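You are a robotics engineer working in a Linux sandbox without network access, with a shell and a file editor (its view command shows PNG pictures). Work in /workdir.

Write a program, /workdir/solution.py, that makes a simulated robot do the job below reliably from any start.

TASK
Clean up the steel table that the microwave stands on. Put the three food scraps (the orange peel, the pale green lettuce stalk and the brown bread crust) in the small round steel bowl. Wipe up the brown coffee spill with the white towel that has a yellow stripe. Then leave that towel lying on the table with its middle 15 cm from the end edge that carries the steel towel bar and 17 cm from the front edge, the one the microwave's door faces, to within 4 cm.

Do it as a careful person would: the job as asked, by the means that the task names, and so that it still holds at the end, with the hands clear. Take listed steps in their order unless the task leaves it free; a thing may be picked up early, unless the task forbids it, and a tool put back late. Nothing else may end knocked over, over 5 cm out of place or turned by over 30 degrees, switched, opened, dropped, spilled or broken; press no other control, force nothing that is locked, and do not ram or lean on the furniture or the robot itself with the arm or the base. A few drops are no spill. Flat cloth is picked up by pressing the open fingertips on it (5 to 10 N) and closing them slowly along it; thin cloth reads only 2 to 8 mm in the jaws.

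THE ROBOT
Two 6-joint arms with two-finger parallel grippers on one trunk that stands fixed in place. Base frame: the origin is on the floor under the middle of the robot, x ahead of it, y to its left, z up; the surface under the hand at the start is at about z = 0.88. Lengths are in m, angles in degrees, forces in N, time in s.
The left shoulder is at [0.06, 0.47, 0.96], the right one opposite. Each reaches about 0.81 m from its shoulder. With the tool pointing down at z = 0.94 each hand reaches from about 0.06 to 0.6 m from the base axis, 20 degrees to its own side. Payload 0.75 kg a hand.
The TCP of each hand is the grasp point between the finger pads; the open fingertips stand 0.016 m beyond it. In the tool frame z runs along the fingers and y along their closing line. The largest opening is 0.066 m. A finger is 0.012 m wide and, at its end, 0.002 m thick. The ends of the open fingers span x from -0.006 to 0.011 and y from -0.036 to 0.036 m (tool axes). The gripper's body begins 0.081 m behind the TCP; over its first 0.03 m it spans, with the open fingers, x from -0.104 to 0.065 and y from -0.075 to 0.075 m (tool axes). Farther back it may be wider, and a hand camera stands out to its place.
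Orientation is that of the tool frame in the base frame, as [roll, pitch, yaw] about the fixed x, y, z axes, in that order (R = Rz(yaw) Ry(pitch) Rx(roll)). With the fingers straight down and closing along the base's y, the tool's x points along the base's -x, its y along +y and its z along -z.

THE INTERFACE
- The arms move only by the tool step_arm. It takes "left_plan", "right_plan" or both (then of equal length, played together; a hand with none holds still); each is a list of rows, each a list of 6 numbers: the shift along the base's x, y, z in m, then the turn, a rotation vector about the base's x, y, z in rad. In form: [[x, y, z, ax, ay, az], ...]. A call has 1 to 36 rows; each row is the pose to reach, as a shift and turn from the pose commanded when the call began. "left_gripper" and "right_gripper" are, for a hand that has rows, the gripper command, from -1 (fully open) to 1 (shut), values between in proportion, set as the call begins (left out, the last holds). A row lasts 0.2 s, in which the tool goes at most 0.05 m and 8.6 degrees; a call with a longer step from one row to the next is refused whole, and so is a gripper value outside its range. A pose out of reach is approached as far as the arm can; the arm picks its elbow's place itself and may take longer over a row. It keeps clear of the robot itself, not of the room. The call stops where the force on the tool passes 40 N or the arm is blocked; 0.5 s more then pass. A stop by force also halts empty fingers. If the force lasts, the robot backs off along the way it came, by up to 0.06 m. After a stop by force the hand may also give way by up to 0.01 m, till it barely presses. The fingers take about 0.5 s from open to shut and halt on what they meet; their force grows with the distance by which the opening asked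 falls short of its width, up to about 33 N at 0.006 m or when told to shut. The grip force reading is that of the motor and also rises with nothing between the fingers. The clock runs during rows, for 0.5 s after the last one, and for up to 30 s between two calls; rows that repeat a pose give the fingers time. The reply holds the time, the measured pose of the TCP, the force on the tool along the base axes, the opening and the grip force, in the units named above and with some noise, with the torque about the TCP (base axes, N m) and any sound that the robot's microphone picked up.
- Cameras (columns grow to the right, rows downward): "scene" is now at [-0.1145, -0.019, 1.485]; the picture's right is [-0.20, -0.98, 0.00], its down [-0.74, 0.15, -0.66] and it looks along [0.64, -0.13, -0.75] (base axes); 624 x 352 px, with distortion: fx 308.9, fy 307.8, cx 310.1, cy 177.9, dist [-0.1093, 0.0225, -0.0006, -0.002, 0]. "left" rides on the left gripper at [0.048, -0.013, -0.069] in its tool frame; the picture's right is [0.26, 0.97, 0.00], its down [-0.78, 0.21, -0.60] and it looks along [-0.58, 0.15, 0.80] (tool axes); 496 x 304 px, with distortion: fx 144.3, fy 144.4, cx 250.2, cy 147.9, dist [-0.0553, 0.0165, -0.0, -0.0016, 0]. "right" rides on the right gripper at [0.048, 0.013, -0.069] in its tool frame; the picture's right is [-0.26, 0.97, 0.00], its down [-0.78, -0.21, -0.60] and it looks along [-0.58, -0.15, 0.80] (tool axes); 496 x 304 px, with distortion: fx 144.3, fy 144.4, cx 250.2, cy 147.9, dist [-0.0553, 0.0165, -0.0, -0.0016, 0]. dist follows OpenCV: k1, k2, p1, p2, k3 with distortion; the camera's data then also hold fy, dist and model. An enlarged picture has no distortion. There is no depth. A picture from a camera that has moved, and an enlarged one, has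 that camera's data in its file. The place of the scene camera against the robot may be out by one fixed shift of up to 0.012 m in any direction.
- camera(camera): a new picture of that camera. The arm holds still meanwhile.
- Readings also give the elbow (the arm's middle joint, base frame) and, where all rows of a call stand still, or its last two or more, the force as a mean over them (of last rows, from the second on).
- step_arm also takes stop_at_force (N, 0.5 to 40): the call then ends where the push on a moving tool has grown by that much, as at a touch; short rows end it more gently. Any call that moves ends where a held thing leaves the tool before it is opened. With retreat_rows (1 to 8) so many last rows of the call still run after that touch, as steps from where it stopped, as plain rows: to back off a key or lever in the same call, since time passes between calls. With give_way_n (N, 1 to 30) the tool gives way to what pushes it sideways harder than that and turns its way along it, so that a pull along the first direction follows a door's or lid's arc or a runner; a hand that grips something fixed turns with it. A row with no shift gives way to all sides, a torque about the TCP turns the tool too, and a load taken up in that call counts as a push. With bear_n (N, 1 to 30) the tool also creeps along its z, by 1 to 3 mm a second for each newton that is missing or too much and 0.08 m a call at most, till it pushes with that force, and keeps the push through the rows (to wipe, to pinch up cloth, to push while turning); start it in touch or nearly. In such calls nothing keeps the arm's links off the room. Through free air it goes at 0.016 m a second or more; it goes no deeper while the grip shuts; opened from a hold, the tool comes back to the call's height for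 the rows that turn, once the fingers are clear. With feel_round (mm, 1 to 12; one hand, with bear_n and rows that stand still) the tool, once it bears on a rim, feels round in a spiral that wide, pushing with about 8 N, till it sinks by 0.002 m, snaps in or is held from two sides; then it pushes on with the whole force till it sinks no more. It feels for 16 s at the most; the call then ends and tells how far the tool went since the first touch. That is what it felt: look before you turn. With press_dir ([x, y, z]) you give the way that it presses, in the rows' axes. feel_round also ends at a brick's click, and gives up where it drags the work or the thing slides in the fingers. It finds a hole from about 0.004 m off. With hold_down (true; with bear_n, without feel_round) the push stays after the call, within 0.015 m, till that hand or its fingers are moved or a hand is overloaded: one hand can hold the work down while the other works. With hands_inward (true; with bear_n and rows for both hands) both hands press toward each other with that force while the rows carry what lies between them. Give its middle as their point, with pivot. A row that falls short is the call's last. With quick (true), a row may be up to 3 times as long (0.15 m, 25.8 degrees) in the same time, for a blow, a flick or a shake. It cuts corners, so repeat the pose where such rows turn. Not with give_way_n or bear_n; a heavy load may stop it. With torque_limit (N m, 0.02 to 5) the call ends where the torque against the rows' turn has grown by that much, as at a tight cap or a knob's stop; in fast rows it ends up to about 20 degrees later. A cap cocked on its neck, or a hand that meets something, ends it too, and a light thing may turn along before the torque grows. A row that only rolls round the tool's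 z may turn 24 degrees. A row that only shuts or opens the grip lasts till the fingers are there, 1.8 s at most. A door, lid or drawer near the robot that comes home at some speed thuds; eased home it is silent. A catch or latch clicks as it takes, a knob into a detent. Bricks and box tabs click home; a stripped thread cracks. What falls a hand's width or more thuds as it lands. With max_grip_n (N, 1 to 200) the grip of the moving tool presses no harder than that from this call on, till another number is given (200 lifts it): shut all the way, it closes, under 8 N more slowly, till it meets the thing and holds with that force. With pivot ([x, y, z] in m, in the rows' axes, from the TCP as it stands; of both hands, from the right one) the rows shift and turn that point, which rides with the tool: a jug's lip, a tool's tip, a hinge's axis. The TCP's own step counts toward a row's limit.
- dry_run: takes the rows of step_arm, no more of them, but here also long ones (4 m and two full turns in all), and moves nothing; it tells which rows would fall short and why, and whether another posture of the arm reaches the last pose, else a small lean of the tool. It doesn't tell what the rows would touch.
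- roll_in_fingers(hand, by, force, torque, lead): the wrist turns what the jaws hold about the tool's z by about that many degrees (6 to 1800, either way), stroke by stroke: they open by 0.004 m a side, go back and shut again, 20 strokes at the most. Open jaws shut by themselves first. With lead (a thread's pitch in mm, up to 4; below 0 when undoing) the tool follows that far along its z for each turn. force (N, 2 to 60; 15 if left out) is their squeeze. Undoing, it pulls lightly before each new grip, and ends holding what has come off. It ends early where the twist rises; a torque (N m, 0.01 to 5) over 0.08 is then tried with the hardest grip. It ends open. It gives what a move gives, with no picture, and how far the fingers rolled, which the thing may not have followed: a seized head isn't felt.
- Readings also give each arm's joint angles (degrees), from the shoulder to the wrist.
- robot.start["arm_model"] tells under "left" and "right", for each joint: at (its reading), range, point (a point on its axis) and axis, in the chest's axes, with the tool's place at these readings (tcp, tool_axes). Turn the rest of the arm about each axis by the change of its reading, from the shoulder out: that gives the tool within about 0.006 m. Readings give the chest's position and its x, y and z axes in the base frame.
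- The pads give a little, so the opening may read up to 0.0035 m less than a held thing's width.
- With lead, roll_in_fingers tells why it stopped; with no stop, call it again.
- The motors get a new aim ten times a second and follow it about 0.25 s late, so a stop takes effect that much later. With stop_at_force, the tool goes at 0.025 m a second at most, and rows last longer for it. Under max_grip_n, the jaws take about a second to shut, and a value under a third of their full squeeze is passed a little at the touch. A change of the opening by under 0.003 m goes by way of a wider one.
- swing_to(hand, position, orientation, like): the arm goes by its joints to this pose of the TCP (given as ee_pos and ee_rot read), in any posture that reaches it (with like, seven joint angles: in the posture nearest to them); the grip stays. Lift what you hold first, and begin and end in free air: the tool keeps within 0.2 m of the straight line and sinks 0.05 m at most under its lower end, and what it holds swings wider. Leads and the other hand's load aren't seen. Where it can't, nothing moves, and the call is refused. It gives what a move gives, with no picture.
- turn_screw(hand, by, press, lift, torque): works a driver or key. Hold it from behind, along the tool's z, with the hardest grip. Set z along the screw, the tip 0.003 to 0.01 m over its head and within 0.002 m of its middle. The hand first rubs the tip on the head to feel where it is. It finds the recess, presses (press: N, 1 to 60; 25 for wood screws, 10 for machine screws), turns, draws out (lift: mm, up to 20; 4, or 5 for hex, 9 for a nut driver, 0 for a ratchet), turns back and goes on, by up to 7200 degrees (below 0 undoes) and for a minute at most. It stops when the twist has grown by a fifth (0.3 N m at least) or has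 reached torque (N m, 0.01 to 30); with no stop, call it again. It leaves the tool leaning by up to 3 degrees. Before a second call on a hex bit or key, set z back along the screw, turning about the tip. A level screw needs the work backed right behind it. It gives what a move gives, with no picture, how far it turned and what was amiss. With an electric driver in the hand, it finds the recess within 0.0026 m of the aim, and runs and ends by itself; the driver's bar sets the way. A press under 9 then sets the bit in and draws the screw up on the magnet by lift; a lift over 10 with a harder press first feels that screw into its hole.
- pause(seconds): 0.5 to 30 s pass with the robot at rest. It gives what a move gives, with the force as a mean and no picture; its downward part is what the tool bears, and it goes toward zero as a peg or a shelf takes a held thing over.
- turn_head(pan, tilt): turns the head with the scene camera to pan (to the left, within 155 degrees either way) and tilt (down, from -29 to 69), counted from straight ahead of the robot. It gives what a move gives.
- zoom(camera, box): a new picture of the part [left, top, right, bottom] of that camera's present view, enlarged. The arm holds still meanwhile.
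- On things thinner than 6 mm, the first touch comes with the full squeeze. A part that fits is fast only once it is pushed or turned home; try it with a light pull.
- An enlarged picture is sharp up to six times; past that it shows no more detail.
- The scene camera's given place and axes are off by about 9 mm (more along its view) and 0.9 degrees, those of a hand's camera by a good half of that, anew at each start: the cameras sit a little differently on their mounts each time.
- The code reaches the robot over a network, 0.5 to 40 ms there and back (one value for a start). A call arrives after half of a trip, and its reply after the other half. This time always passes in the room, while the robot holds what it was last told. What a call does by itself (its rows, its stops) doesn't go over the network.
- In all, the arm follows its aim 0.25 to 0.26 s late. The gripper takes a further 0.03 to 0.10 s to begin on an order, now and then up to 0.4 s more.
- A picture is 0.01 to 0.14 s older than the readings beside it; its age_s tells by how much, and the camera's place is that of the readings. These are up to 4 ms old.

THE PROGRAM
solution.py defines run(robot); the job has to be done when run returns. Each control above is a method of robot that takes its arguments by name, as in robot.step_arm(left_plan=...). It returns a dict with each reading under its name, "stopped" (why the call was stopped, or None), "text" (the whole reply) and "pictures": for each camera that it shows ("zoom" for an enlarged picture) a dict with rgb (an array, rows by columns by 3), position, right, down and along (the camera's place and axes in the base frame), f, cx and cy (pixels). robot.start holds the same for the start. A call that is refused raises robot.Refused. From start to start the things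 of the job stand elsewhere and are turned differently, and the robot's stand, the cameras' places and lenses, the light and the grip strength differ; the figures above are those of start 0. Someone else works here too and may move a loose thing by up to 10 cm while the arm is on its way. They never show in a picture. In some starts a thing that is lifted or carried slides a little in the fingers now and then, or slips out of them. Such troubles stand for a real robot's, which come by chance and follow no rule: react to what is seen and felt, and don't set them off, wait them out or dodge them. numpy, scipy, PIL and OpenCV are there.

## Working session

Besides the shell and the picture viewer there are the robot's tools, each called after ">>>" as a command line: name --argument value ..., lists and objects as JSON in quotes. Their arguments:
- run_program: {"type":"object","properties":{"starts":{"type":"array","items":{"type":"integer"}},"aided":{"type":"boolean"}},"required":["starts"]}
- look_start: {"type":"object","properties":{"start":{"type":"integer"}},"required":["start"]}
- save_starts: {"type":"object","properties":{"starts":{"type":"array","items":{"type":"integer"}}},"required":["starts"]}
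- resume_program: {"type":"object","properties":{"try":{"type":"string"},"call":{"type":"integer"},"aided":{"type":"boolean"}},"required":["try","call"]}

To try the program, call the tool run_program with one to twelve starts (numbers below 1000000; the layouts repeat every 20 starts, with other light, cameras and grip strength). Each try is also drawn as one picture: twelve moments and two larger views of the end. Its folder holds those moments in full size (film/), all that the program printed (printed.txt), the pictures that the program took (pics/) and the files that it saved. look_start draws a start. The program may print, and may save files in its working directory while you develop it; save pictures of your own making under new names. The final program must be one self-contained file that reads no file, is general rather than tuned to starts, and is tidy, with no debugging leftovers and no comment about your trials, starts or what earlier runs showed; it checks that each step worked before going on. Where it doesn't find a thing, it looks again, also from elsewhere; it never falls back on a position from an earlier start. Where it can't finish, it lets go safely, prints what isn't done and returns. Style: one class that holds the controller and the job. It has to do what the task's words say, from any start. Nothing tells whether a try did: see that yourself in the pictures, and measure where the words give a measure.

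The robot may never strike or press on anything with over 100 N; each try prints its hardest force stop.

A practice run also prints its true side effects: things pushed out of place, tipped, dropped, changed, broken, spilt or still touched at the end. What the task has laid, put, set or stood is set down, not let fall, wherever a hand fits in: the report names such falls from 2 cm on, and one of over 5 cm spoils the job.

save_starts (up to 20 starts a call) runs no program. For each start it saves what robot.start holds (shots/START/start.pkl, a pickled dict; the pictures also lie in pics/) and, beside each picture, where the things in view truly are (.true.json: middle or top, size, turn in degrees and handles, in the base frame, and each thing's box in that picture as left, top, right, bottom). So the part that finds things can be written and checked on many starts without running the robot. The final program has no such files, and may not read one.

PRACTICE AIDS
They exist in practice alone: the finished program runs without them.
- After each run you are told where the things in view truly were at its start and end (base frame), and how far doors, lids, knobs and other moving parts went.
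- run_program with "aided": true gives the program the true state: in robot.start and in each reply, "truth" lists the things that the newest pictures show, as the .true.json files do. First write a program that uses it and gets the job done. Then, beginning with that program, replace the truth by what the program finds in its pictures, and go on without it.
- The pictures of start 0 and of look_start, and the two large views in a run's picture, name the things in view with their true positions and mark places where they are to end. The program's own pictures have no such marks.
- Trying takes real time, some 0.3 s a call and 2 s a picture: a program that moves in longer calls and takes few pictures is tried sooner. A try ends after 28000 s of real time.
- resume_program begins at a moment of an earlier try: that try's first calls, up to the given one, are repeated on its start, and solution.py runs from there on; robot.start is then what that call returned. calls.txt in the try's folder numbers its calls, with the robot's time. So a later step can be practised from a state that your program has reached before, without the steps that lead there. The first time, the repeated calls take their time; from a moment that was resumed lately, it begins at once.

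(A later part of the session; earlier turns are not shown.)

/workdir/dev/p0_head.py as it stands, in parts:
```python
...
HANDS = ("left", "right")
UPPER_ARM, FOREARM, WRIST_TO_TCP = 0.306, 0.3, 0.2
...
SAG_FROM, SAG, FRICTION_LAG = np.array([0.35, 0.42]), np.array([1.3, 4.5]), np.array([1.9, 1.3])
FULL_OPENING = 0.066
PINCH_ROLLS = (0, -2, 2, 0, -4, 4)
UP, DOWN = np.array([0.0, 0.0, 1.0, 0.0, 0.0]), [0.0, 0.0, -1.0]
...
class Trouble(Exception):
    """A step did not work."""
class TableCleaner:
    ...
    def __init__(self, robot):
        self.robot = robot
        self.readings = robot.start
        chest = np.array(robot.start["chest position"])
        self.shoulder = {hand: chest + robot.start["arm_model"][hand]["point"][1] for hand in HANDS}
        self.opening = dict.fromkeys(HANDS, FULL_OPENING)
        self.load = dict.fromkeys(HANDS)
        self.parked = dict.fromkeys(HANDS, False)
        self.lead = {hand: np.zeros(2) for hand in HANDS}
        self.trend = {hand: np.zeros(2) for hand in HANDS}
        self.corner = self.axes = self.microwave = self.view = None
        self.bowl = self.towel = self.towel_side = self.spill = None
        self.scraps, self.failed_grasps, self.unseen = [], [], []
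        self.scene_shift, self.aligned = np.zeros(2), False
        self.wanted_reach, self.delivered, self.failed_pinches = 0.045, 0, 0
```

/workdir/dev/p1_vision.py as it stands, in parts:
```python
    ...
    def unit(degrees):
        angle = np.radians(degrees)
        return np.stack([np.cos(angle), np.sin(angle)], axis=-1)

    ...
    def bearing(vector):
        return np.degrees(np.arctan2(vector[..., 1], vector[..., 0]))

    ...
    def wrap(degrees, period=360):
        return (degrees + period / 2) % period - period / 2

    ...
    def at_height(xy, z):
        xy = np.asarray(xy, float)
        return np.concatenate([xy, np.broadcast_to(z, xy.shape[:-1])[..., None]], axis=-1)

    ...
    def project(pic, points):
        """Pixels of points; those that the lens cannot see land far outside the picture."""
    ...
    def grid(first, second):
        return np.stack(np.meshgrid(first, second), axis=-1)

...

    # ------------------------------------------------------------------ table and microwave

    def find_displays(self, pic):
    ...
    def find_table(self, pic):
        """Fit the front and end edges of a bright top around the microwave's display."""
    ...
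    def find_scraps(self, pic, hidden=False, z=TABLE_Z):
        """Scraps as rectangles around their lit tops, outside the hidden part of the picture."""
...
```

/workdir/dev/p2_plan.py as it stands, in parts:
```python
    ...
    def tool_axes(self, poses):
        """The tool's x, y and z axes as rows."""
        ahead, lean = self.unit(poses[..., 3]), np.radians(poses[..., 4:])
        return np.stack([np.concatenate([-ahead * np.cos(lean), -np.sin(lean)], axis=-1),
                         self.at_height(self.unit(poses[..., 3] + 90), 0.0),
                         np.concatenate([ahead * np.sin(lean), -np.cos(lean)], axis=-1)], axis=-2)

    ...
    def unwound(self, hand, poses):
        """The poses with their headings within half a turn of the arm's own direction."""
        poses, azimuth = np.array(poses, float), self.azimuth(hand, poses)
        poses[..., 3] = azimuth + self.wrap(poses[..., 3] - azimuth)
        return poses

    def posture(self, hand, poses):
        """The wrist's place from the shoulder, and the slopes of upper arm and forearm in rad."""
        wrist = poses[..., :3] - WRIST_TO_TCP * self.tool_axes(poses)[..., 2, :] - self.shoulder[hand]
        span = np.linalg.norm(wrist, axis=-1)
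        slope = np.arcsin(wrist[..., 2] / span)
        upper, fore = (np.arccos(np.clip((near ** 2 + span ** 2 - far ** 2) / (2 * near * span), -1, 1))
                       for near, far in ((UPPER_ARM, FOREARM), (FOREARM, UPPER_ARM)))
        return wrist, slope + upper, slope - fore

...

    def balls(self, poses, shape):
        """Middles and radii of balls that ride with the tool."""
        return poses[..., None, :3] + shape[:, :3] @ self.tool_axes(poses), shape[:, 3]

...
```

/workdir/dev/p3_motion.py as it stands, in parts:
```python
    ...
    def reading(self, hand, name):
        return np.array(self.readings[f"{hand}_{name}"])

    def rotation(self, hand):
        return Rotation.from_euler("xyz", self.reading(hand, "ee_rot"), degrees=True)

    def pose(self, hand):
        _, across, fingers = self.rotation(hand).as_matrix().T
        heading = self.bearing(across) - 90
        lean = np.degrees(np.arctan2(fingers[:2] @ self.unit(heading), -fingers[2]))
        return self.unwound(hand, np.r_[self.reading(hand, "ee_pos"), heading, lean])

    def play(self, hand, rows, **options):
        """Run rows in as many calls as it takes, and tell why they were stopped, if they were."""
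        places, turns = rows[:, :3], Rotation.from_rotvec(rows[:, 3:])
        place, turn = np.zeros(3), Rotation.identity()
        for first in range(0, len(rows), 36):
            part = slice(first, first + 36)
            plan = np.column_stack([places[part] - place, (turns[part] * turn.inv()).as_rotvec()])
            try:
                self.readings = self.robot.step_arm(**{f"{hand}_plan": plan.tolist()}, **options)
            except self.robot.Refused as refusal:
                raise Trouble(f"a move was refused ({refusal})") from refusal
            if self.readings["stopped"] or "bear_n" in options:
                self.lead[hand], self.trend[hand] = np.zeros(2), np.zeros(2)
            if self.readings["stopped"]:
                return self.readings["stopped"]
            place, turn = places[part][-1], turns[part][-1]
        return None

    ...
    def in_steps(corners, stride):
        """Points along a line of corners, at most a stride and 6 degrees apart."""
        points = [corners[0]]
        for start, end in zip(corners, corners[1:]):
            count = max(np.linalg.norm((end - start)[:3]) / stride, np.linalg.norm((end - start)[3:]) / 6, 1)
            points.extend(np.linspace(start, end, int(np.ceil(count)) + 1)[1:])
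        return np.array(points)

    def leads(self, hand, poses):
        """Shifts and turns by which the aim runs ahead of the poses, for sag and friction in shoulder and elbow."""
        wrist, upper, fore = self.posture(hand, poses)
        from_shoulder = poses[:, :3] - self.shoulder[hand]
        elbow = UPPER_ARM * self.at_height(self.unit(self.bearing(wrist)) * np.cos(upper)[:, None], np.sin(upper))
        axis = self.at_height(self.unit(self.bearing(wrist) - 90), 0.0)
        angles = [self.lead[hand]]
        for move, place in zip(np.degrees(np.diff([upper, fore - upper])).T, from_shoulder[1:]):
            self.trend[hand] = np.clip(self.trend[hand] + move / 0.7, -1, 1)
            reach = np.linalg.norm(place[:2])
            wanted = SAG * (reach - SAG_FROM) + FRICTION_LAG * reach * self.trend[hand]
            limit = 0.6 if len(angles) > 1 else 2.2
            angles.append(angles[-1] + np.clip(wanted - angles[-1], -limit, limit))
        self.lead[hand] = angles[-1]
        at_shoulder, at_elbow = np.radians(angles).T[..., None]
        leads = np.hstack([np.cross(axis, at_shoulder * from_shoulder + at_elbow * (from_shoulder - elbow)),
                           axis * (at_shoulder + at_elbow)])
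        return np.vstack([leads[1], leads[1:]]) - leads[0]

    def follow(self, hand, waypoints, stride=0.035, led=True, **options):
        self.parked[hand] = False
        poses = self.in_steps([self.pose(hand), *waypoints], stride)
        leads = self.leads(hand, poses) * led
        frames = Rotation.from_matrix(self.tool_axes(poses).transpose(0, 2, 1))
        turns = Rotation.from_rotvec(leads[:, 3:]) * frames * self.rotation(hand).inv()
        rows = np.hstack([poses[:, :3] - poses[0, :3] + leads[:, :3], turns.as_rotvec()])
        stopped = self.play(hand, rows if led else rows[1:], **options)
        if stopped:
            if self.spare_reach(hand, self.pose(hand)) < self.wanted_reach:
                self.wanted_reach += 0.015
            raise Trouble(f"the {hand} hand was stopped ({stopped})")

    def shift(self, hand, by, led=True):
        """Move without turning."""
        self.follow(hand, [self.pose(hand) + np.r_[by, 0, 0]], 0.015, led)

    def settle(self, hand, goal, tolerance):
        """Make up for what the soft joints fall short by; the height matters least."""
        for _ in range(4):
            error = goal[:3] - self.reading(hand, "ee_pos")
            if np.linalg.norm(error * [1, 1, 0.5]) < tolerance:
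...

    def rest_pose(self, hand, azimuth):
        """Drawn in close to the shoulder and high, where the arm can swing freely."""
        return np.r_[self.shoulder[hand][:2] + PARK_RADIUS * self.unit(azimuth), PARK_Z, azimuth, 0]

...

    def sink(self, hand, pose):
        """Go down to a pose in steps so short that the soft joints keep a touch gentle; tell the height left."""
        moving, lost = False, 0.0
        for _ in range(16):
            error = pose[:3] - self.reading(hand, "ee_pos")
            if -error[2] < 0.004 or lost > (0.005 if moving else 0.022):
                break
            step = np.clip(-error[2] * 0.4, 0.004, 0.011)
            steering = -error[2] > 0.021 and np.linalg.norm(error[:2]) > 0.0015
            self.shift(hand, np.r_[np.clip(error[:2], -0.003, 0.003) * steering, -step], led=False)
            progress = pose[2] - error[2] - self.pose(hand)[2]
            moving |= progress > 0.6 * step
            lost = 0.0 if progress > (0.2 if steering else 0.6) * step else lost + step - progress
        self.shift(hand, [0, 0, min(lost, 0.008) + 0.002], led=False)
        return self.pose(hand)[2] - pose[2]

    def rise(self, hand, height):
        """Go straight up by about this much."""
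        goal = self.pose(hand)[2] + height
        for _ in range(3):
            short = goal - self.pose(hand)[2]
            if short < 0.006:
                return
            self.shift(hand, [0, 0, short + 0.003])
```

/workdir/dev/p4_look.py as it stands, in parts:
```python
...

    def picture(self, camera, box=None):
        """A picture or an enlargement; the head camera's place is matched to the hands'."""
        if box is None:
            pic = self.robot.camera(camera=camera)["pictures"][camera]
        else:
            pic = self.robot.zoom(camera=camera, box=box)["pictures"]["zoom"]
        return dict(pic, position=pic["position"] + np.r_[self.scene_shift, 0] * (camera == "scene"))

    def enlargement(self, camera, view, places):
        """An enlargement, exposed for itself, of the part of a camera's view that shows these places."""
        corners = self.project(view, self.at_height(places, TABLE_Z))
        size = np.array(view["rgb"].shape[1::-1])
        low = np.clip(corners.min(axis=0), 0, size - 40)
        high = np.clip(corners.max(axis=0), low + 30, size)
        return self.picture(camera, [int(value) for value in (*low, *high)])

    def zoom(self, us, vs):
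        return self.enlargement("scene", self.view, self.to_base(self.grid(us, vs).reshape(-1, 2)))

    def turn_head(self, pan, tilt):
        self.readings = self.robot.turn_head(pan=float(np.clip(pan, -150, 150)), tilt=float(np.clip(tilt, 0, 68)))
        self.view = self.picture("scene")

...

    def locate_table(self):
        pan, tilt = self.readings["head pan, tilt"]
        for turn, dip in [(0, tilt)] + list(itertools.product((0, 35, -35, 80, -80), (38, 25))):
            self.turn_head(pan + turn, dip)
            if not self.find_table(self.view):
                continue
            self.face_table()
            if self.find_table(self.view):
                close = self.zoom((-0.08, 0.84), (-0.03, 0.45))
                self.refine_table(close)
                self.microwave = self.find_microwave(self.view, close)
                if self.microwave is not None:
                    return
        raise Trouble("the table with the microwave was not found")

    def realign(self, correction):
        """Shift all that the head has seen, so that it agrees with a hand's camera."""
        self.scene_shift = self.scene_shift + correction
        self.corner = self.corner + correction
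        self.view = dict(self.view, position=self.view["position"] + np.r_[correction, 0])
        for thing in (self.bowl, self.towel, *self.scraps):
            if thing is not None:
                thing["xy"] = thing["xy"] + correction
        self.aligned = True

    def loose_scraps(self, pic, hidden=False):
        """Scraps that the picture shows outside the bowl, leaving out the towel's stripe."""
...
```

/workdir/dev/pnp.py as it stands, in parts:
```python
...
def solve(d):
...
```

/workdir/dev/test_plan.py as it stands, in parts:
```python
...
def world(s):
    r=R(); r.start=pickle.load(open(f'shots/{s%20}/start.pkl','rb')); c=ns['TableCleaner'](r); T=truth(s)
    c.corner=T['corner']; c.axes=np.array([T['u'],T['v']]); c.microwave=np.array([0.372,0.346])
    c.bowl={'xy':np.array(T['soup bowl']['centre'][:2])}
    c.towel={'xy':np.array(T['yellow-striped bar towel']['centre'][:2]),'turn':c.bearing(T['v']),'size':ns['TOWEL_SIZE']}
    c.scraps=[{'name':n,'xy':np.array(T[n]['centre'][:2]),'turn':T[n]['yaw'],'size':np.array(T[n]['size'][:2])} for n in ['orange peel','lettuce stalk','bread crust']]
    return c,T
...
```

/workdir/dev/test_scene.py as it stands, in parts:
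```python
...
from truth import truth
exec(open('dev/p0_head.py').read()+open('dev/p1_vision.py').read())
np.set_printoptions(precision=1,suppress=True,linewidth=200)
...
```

```bash
cd /workdir && mkdir -p dev/old1 && cp dev/p*.py dev/old1/ && cat > dev/ed.py <<'E'
def sub(path,a,b):
    s=open('/workdir/dev/'+path).read(); assert s.count(a)==1,(path,s.count(a),a); open('/workdir/dev/'+path,'w').write(s.replace(a,b))
def swap(path,first,following,new):
    """replace from the line starting `first` up to `following` (None = end)"""
    s=open('/workdir/dev/'+path).read(); i=s.index(first); j=len(s) if following is None else s.index(following,i+1)
    open('/workdir/dev/'+path,'w').write(s[:i]+new+s[j:])
E
python3 - <<'E'
import sys; sys.path.insert(0,'dev')
from ed import *
sub('p0_head.py','''FULL_OPENING = 0.066
''','''# How far the joints' readings may be off, from the base to the wrist.
OFFSET_SPREAD = np.radians([0.7, 0.1, 0.1, 3.0, 3.0, 3.0])
FULL_OPENING = 0.066
''')
sub('p0_head.py','''        self.corner = self.axes''','''        self.offsets = {hand: np.zeros(6) for hand in HANDS}
        self.edges = {hand: [] for hand in HANDS}
        self.head_error = np.zeros(6)
        self.corner = self.axes''')
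sub('p0_head.py','''        self.scraps, self.failed_grasps, self.unseen = [], [], []
        self.scene_shift, self.aligned = np.zeros(2), False
''','''        self.scraps, self.failed_grasps, self.disputed = [], [], []
''')
sub('p1_vision.py','''    # ------------------------------------------------------------------ table and microwave
''','''    # ------------------------------------------------------------------ calibration by straight edges

    def find_edges(self, pic, hand=None):
        """Straight edges as pairs of rays to their ends, leaving out those of a hand's own fingers."""
        scale = 260 if hand else 1.5 * pic["f"]
        middle = np.array([500, 320])
        flat = (self.grid(*map(np.arange, 2 * middle)) - middle) / scale
        frame = np.array([pic["right"], pic["down"]])
        px = self.project(pic, pic["position"] + flat @ frame + pic["along"]).astype(np.float32)
        grey = np.sqrt(255 * pic["rgb"].mean(axis=2, dtype=np.float32))
        straightened = cv2.remap(grey, px, None, cv2.INTER_CUBIC, borderMode=cv2.BORDER_REPLICATE)
        lines = cv2.createLineSegmentDetector(cv2.LSD_REFINE_STD, 0.6).detect(np.uint8(straightened.clip(0, 255)))[0]
        ends = (np.reshape([] if lines is None else lines, (-1, 2, 2)) - middle) / scale
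        rays = ends @ frame + pic["along"]
        px = self.project(pic, pic["position"] + rays.mean(axis=1))
        keep = np.all((px > 3) & (px < np.array(grey.shape[::-1]) - 4), axis=1)
        keep &= np.linalg.norm(ends[:, 0] - ends[:, 1], axis=1) > 22 / scale
        if hand:
            x, y = (ends.mean(axis=1) * [1 if hand == "left" else -1, 1]).T
            keep &= ~((x < -0.32 - 0.33 * y) & (y > -0.45)) & ~((x > 0.25 + 0.1 * y) & (y > 0.3 * x - 0.39))
        return rays[keep] / np.linalg.norm(rays[keep], axis=-1, keepdims=True)

    def fit_angles(self, views, spread):
        """The turns about given axes that make the edges of (edges, axes) views run along the table or upright."""
        rays = np.concatenate([edges for edges, _ in views])
        turns = np.concatenate([np.broadcast_to(axes, (len(edges), *axes.shape)) for edges, axes in views])
        directions = np.vstack([self.at_height(self.axes, 0.0), UP[:3]])
        normals = np.cross(rays[:, 0], rays[:, 1])
        length = np.linalg.norm(normals, axis=1, keepdims=True)
        normals, noise = normals / length, 0.005 + 0.0012 / length
        scale = noise * np.sqrt(np.maximum(1 - (rays.mean(axis=1) @ directions.T) ** 2, 0.06))

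        def misfits(angles):
            turned = Rotation.from_rotvec(angles @ turns).apply(normals)
            slopes = np.cross(turned[:, None], directions) @ turns.transpose(0, 2, 1)
            return turned @ directions.T / scale, slopes / scale[..., None]

        misfit, slopes = misfits(np.zeros(len(spread)))
        longest = np.argsort(-length[:, 0])[:300]
        trials = np.array(list(itertools.product(*[np.linspace(-2.7, 2.7, 19) * wide if wide > 0.015 else [0]
                                                   for wide in spread])))
        off = abs(misfit[longest, :, None] + slopes[longest] @ trials.T).min(axis=1) / (1 + 0.008 / noise[longest])
        votes = (np.exp(-off ** 2 / 2) * length[longest]).sum(axis=0) - 0.03 * ((trials / spread) ** 2).sum(axis=1)
        angles = trials[votes.argmax()]
        for tolerance in (3, 2.5, 2, 1.5, 1.5, 1.5):
            misfit, slopes = misfits(angles)
            nearest = np.arange(len(rays)), abs(misfit).argmin(axis=1)
            weighted = slopes[nearest].T / (1 + (misfit[nearest] / tolerance) ** 2) ** 2 / len(views) ** 0.5
            angles = angles - np.linalg.solve(weighted @ slopes[nearest] + np.diag(spread ** -2),
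                                              weighted @ misfit[nearest] + angles / spread ** 2)
        return angles

    @staticmethod
    def corrected(pic, error, pivot):
        """The picture with its camera shifted, and turned about a pivot."""
        turn = Rotation.from_rotvec(error[3:])
        return dict(pic, position=pivot + turn.apply(pic["position"] - pivot) + error[:3],
                    **{axis: turn.apply(np.array(pic[axis])) for axis in ("right", "down", "along")})

    # ------------------------------------------------------------------ table and microwave
''')
swap('p2_plan.py','    def posture','    def balls','''    def limbs(self, hand, poses):
        """The directions of upper arm, forearm and fingers."""
        fingers = self.tool_axes(poses)[..., 2, :]
        wrist = poses[..., :3] - WRIST_TO_TCP * fingers - self.shoulder[hand]
        span = np.linalg.norm(wrist, axis=-1)
        slope = np.arcsin(wrist[..., 2] / span) + np.arccos(
            np.clip((UPPER_ARM ** 2 + span ** 2 - FOREARM ** 2) / (2 * UPPER_ARM * span), -1, 1))
        upper = self.at_height(self.unit(self.bearing(wrist)) * np.cos(slope)[..., None], np.sin(slope))
        return upper, (wrist - UPPER_ARM * upper) / FOREARM, fingers

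    def jacobian(self, hand, poses):
        """For each joint from the base to the wrist, the shift and turn of the tool per rad."""
        upper, fore, fingers = self.limbs(hand, poses)
        from_wrist = WRIST_TO_TCP * fingers
        from_elbow = from_wrist + FOREARM * fore
        from_shoulder = from_elbow + UPPER_ARM * upper
        side = self.at_height(self.unit(self.bearing(from_shoulder - from_wrist) - 90), 0.0)
        bend = np.cross(fore, fingers)
        bend /= np.linalg.norm(bend, axis=-1, keepdims=True) + 1e-9
        axes = np.stack([np.broadcast_to(UP[:3], side.shape), side, side, fore, bend, fingers], axis=-2)
        levers = np.stack([from_shoulder, from_shoulder, from_elbow, from_wrist, from_wrist, from_wrist], axis=-2)
        return np.concatenate([np.cross(axes, levers), axes], axis=-1)

    def spare_reach(self, hand, poses):
        """How much farther the arm could stretch; below zero where a joint would pass its range."""
        upper, fore, fingers = self.limbs(hand, poses)
        wrist = UPPER_ARM * upper + FOREARM * fore
        pitch = np.degrees(np.arccos(np.clip(np.sum(fore * fingers, axis=-1), -1, 1)))
        twist = self.wrap(poses[..., 3] - self.bearing(wrist))
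        within = ((upper[..., 2] > 0.17) & (pitch > 15) & (pitch < 121) & (abs(twist) < 125)
                  & (np.hypot(wrist[..., 0], wrist[..., 1]) > 0.17))
        return np.where(within, UPPER_ARM + FOREARM - 0.004 - np.linalg.norm(wrist, axis=-1), -1.0)

''')
swap('p3_motion.py','    def pose','    def play','''    def misreading(self, hand, poses):
        """The shift and turn from where the tool is read to where it is."""
        return self.offsets[hand] @ self.jacobian(hand, poses)

    def pose(self, hand):
        error = np.zeros(6)
        for _ in range(3):
            _, across, fingers = (Rotation.from_rotvec(error[3:]) * self.rotation(hand)).as_matrix().T
            heading = self.bearing(across) - 90
            lean = np.degrees(np.arctan2(fingers[:2] @ self.unit(heading), -fingers[2]))
            pose = np.r_[self.reading(hand, "ee_pos") + error[:3], heading, lean]
            error = self.misreading(hand, pose)
        return self.unwound(hand, pose)

''')
swap('p3_motion.py','    def leads','    def rest_pose','''    def leads(self, hand, poses):
        """Shifts and turns by which the aim runs ahead of the poses, for sag and friction in shoulder and elbow."""
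        upper, fore = (np.arctan2(limb[:, 2], np.linalg.norm(limb[:, :2], axis=1))
                       for limb in self.limbs(hand, poses)[:2])
        reaches = np.linalg.norm(poses[1:, :2] - self.shoulder[hand][:2], axis=1)
        angles = [self.lead[hand]]
        for move, reach in zip(np.degrees(np.diff([upper, fore - upper])).T, reaches):
            self.trend[hand] = np.clip(self.trend[hand] + move / 0.7, -1, 1)
            wanted = SAG * (reach - SAG_FROM) + FRICTION_LAG * reach * self.trend[hand]
            limit = 0.6 if len(angles) > 1 else 2.2
            angles.append(angles[-1] + np.clip(wanted - angles[-1], -limit, limit))
        self.lead[hand] = angles[-1]
        leads = (np.radians(angles)[..., None] * self.jacobian(hand, poses)[:, 1:3]).sum(axis=1)
        return np.vstack([leads[1], leads[1:]]) - leads[0]

    def follow(self, hand, waypoints, stride=0.035, led=True, **options):
        self.parked[hand] = False
        poses = self.in_steps([self.pose(hand), *waypoints], stride)
        aims = (self.leads(hand, poses) if led else 0) - self.misreading(hand, poses)
        frames = Rotation.from_matrix(self.tool_axes(poses).transpose(0, 2, 1))
        turns = Rotation.from_rotvec(aims[:, 3:]) * frames * self.rotation(hand).inv()
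        rows = np.hstack([poses[:, :3] + aims[:, :3] - self.reading(hand, "ee_pos"), turns.as_rotvec()])
        if np.linalg.norm(rows[0, 3:]) > 0.08:
            rows = np.vstack([rows[0] / 2, rows])
        stopped = self.play(hand, rows, **options)
        if stopped:
            if self.spare_reach(hand, self.pose(hand)) < self.wanted_reach:
                self.wanted_reach += 0.015
            raise Trouble(f"the {hand} hand was stopped ({stopped})")

    def shift(self, hand, by):
        """Move without turning."""
        self.follow(hand, [self.pose(hand) + np.r_[by, 0, 0]], 0.015)

    def settle(self, hand, goal, tolerance):
        """Make up for what the soft joints fall short by; the height matters least."""
        for _ in range(4):
            error = (goal - self.pose(hand))[:3]
            if np.linalg.norm(error * [1, 1, 0.5]) < tolerance:
                return
            self.shift(hand, error * min(0.85, 0.03 / np.linalg.norm(error)))
        if np.linalg.norm((goal - self.pose(hand))[:3]) > 0.02:
            raise Trouble(f"the {hand} hand does not get to its place")

''')
swap('p3_motion.py','    def sink','    def rise','''    def sink(self, hand, pose):
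        """Creep down to a pose, or until something bears the hand; tell the height that is left."""
        idle = 0
        for _ in range(14):
            error = (pose - self.pose(hand))[:3]
            if -error[2] < 0.003 or idle >= 9:
                break
            rows = np.zeros((int(np.clip(-error[2] / 0.005, 2, 4)), 6))
            if -error[2] > 0.017 and idle < 4:
                rows[:, :2] = np.clip(0.7 * error[:2], -0.003, 0.003)
            stopped = self.play(hand, rows, bear_n=2, press_dir=DOWN)
            if stopped:
                raise Trouble(f"the {hand} hand was stopped ({stopped})")
            idle = idle + len(rows) if (pose - self.pose(hand))[2] - error[2] < 0.0015 else 0
        return self.pose(hand)[2] - pose[2]

''')
swap('p4_look.py','    def picture','    def enlargement','''    def picture(self, camera, box=None):
        """A picture or an enlargement with the camera's true place, as far as that is known."""
        if box is None:
            pic = self.robot.camera(camera=camera)["pictures"][camera]
        else:
            pic = self.robot.zoom(camera=camera, box=box)["pictures"]["zoom"]
        if camera == "scene":
            return self.corrected(pic, self.head_error, pic["position"])
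        if box is None:
            self.calibrate(camera, pic, self.pose(camera))
        return self.corrected(pic, self.misreading(camera, self.pose(camera)), self.reading(camera, "ee_pos"))

    def calibrate(self, hand, pic, pose):
        """Work out the joints' offsets from all that the hand's camera has shown so far."""
        self.edges[hand].append((self.find_edges(pic, hand), self.jacobian(hand, pose)[:, 3:]))
        if sum(len(edges) for edges, _ in self.edges[hand]) > 20:
            self.offsets[hand] = self.fit_angles(self.edges[hand], OFFSET_SPREAD)

''')
sub('p4_look.py','''            if self.find_table(self.view):
                close =''','''            if self.find_table(self.view):
                self.level_head()
                close =''')
sub('p4_look.py','''    def locate_table(self):''','''    def level_head(self):
        """Take out the head camera's tilt."""
        self.head_error[3:5] = self.fit_angles([(self.find_edges(self.view), np.eye(3))], np.radians([1, 1, 1.5]))[:2]
        self.view = self.corrected(self.view, self.head_error, self.view["position"])
        self.find_table(self.view)

    def locate_table(self):''')
sub('p4_look.py','''        self.readings = self.robot.turn_head(''','''        self.head_error[3:] = 0
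        self.readings = self.robot.turn_head(''')
sub('p4_look.py','''        self.scene_shift = self.scene_shift + correction
''','''        self.head_error[:2] += correction
''')
sub('p4_look.py','''        self.aligned = True

''','''
''')
E
cat > dev/t4.py <<'E'
# offline check of the calibration on the saved start pictures
import sys,time; sys.path.insert(0,'dev')
from test_plan import *
np.set_printoptions(precision=1,suppress=True,linewidth=200,formatter={'float':lambda x:f'{x:5.1f}'})
N=['orange peel','lettuce stalk','bread crust']
for s in range(20):
    c,T=world(s); st=c.readings; line=f'{s:2d}'; t=time.time()
    def errs(pic):
        o=[]
        for x in c.find_scraps(pic):
            n=min(N,key=lambda n:np.linalg.norm(x['xy']-T[n]['centre'][:2])); e=(x['xy']-T[n]['centre'][:2])*1e3
            if np.linalg.norm(e)<70 and x['whole']: o.append(e)
        return np.median(o,axis=0) if o else '     --      '
    pic=st['pictures']['scene']; a=c.fit_angles([(c.find_edges(pic),np.eye(3))],np.radians([1,1,1.5]))
    line+=f" head {np.degrees(a)} {errs(pic)}>{errs(c.corrected(pic,np.r_[0,0,0,a[:2],0],pic['position']))}"
    for h in('left','right'):
        pic=st['pictures'][h]; c.calibrate(h,pic,c.pose(h)); q=c.corrected(pic,c.misreading(h,c.pose(h)),c.reading(h,'ee_pos'))
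        line+=f" | {h[0]} n{len(c.edges[h][0][0]):3d} {np.degrees(c.offsets[h][[0,3,4,5]])} {errs(pic)}>{errs(q)}"
    print(line)
print(time.time()-t)
E
python3 dev/t4.py
```

```text
 0 head [ -0.1   0.5  -0.7] [-30.1  17.2]>[-41.6  16.3] | l n242 [  0.2  -2.8   0.4  -3.1]      --      >     --       | r n241 [  0.1  -0.5   1.1  -2.6] [ 10.1  -3.6]>[ -6.3   1.3]
 1 head [  0.3  -0.1   0.4] [-18.0 -14.9]>[-17.7 -11.2] | l n155 [ -0.2   1.3  -2.1   2.9]      --      >     --       | r n143 [  0.2   0.2   0.9  -2.8] [ 14.0 -10.0]>[ -2.4  -8.9]
 2 head [ -0.7   0.0  -0.5] [-10.6  16.0]>[ -8.7   8.3] | l n123 [  0.0  -0.0  -0.5  -0.5]      --      >     --       | r n140 [  0.1  -0.8  -1.4  -1.6] [ -3.6 -13.9]>[  9.7  -8.1]
 3 head [ -0.5   0.4   0.3] [ -9.6   2.9]>[-16.9  -1.5] | l n273 [  0.0  -2.1  -2.4  -0.7]      --      >     --       | r n217 [ -0.1  -2.2   0.4   1.0] [ -4.3  19.5]>[ -0.2  -6.9]
 4 head [  0.1   0.5   0.4] [ -3.9  -0.5]>[-12.7   0.8] | l n182 [ -0.2  -2.5  -2.2   3.0] [ 14.9  35.7]>[ -1.4   1.3] | r n133 [  0.1   1.1  -0.1  -1.1] [ -1.7 -11.9]>[ -8.7  -4.3]
 5 head [ -0.8  -0.5   1.1] [-32.2  -5.1]>[-22.7 -13.8] | l n212 [ -0.1   2.5   1.1   1.6] [-11.1  -6.6]>[  2.6   4.7] | r n195 [  0.0   2.7   1.0  -0.5] [ 42.9   5.2]>[  0.2  16.0]
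 6 head [  0.6  -0.0   0.2] [  5.4   7.4]>[  5.4  13.7] | l n138 [ -0.1  -1.0   1.1   1.8]      --      >     --       | r n 92 [  0.0   3.6  -1.6  -0.1] [ 18.9 -27.3]>[  5.0   4.3]
 7 head [ -0.4   0.6   0.5] [-15.3   0.1]>[-28.3  -3.1] | l n255 [ -0.1   0.5   1.8   1.0] [ -7.6  -0.6]>[-18.3   9.9] | r n155 [ -0.0  -0.6  -1.1   0.1] [-10.0  -0.4]>[  3.1   1.5]
 8 head [ -0.2   1.1   0.6] [  7.6 -12.2]>[-11.1 -10.5] | l n 77 [  0.1  -5.5   2.7  -2.5]      --      >     --       | r n123 [ -0.2   1.1  -1.1   4.0] [-20.1  -2.1]>[  8.3   7.5]
 9 head [  0.8  -1.0  -0.4] [-12.8  -7.5]>[  2.1  -0.9] | l n 72 [  0.2  -0.6  -1.0  -2.9]      --      >     --       | r n 98 [ -0.0   1.0  -0.7   0.6] [ -0.3  -6.5]>[  1.8   2.2]
10 head [  0.1   1.4  -0.4] [  5.2  -3.4]>[-28.6   0.4] | l n190 [  0.1  -1.8   0.5  -1.5]      --      >     --       | r n237 [  0.0  -3.1  -1.9  -0.3] [-52.6  -9.1]>[  3.6 -14.2]
11 head [ -0.2  -0.2  -0.4] [-21.1  -4.9]>[-17.7  -5.8] | l n195 [ -0.0  -2.4   2.5   0.8] [ 23.1   4.4]>[ -9.0  -9.8] | r n220 [ -0.2  -1.0   2.5   2.8]      --      >     --      
12 head [ -1.2   0.4  -0.1] [-14.1   7.2]>[-18.6  -5.0] | l n117 [ -0.2  -1.5  -3.1   3.2]      --      >     --       | r n163 [ -0.2   2.8  -2.3   3.5] [ -6.3 -25.4]>[  9.0   4.7]
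13 head [ -0.8  -0.1  -0.2] [-17.0   7.7]>[-14.3  -1.4] | l n131 [ -0.1   2.2   0.2   2.6]      --      >     --       | r n166 [ -0.0   2.6  -0.7   0.7] [ -2.6 -22.4]>[ -4.5   1.0]
14 head [ -0.4   0.4  -0.6] [  5.8  10.2]>[ -0.5   5.7] | l n 76 [  0.1  -0.2   0.2  -1.2] [ -6.9   4.2]>[ -6.8   7.2] | r n 89 [  0.1  -2.1  -0.7  -1.3] [ -7.7   0.2]>[  2.8  -8.1]
15 head [  0.3  -0.5  -0.1] [-12.3  -5.9]>[ -2.4  -2.8] | l n246 [  0.1   0.2  -2.5  -2.2]      --      >     --       | r n135 [ -0.2  -2.8  -0.4   2.9] [-18.6  27.3]>[  7.3  -4.0]
16 head [ -0.4  -0.4  -0.8] [ -4.6   6.7]>[  3.9   2.9] | l n168 [ -0.0   0.8  -2.8   0.1] [-13.7 -10.5]>[ 11.9  -6.3] | r n190 [ -0.0   2.3   0.7   0.8] [ 10.7  -8.9]>[ -4.3   1.9]
17 head [  0.2  -1.1  -0.9] [-42.0  13.9]>[-14.4  14.5] | l n217 [  0.2   1.9   0.1  -4.1] [-24.7 -23.4]>[  1.0   2.5] | r n229 [ -0.0  -1.9  -2.8   0.2] [-49.2 -12.4]>[ 14.3  -6.1]
18 head [  0.2  -0.5  -0.2] [-16.0   4.6]>[ -7.6   5.4] | l n163 [ -0.1  -2.2   2.9   1.9]      --      >     --       | r n127 [ -0.2   3.1  -1.3   3.1] [ 10.4 -15.0]>[  0.7   2.7]
19 head [ -0.4   0.6  -0.2] [  7.5   6.6]>[ -2.9   1.7] | l n133 [  0.0   3.7   0.3  -0.9] [-18.2 -10.1]>[  6.5   7.0] | r n128 [ -0.1  -0.2   1.5   2.4] [ -8.9  14.4]>[ -6.9  -4.2]
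0.7158746719360352
```

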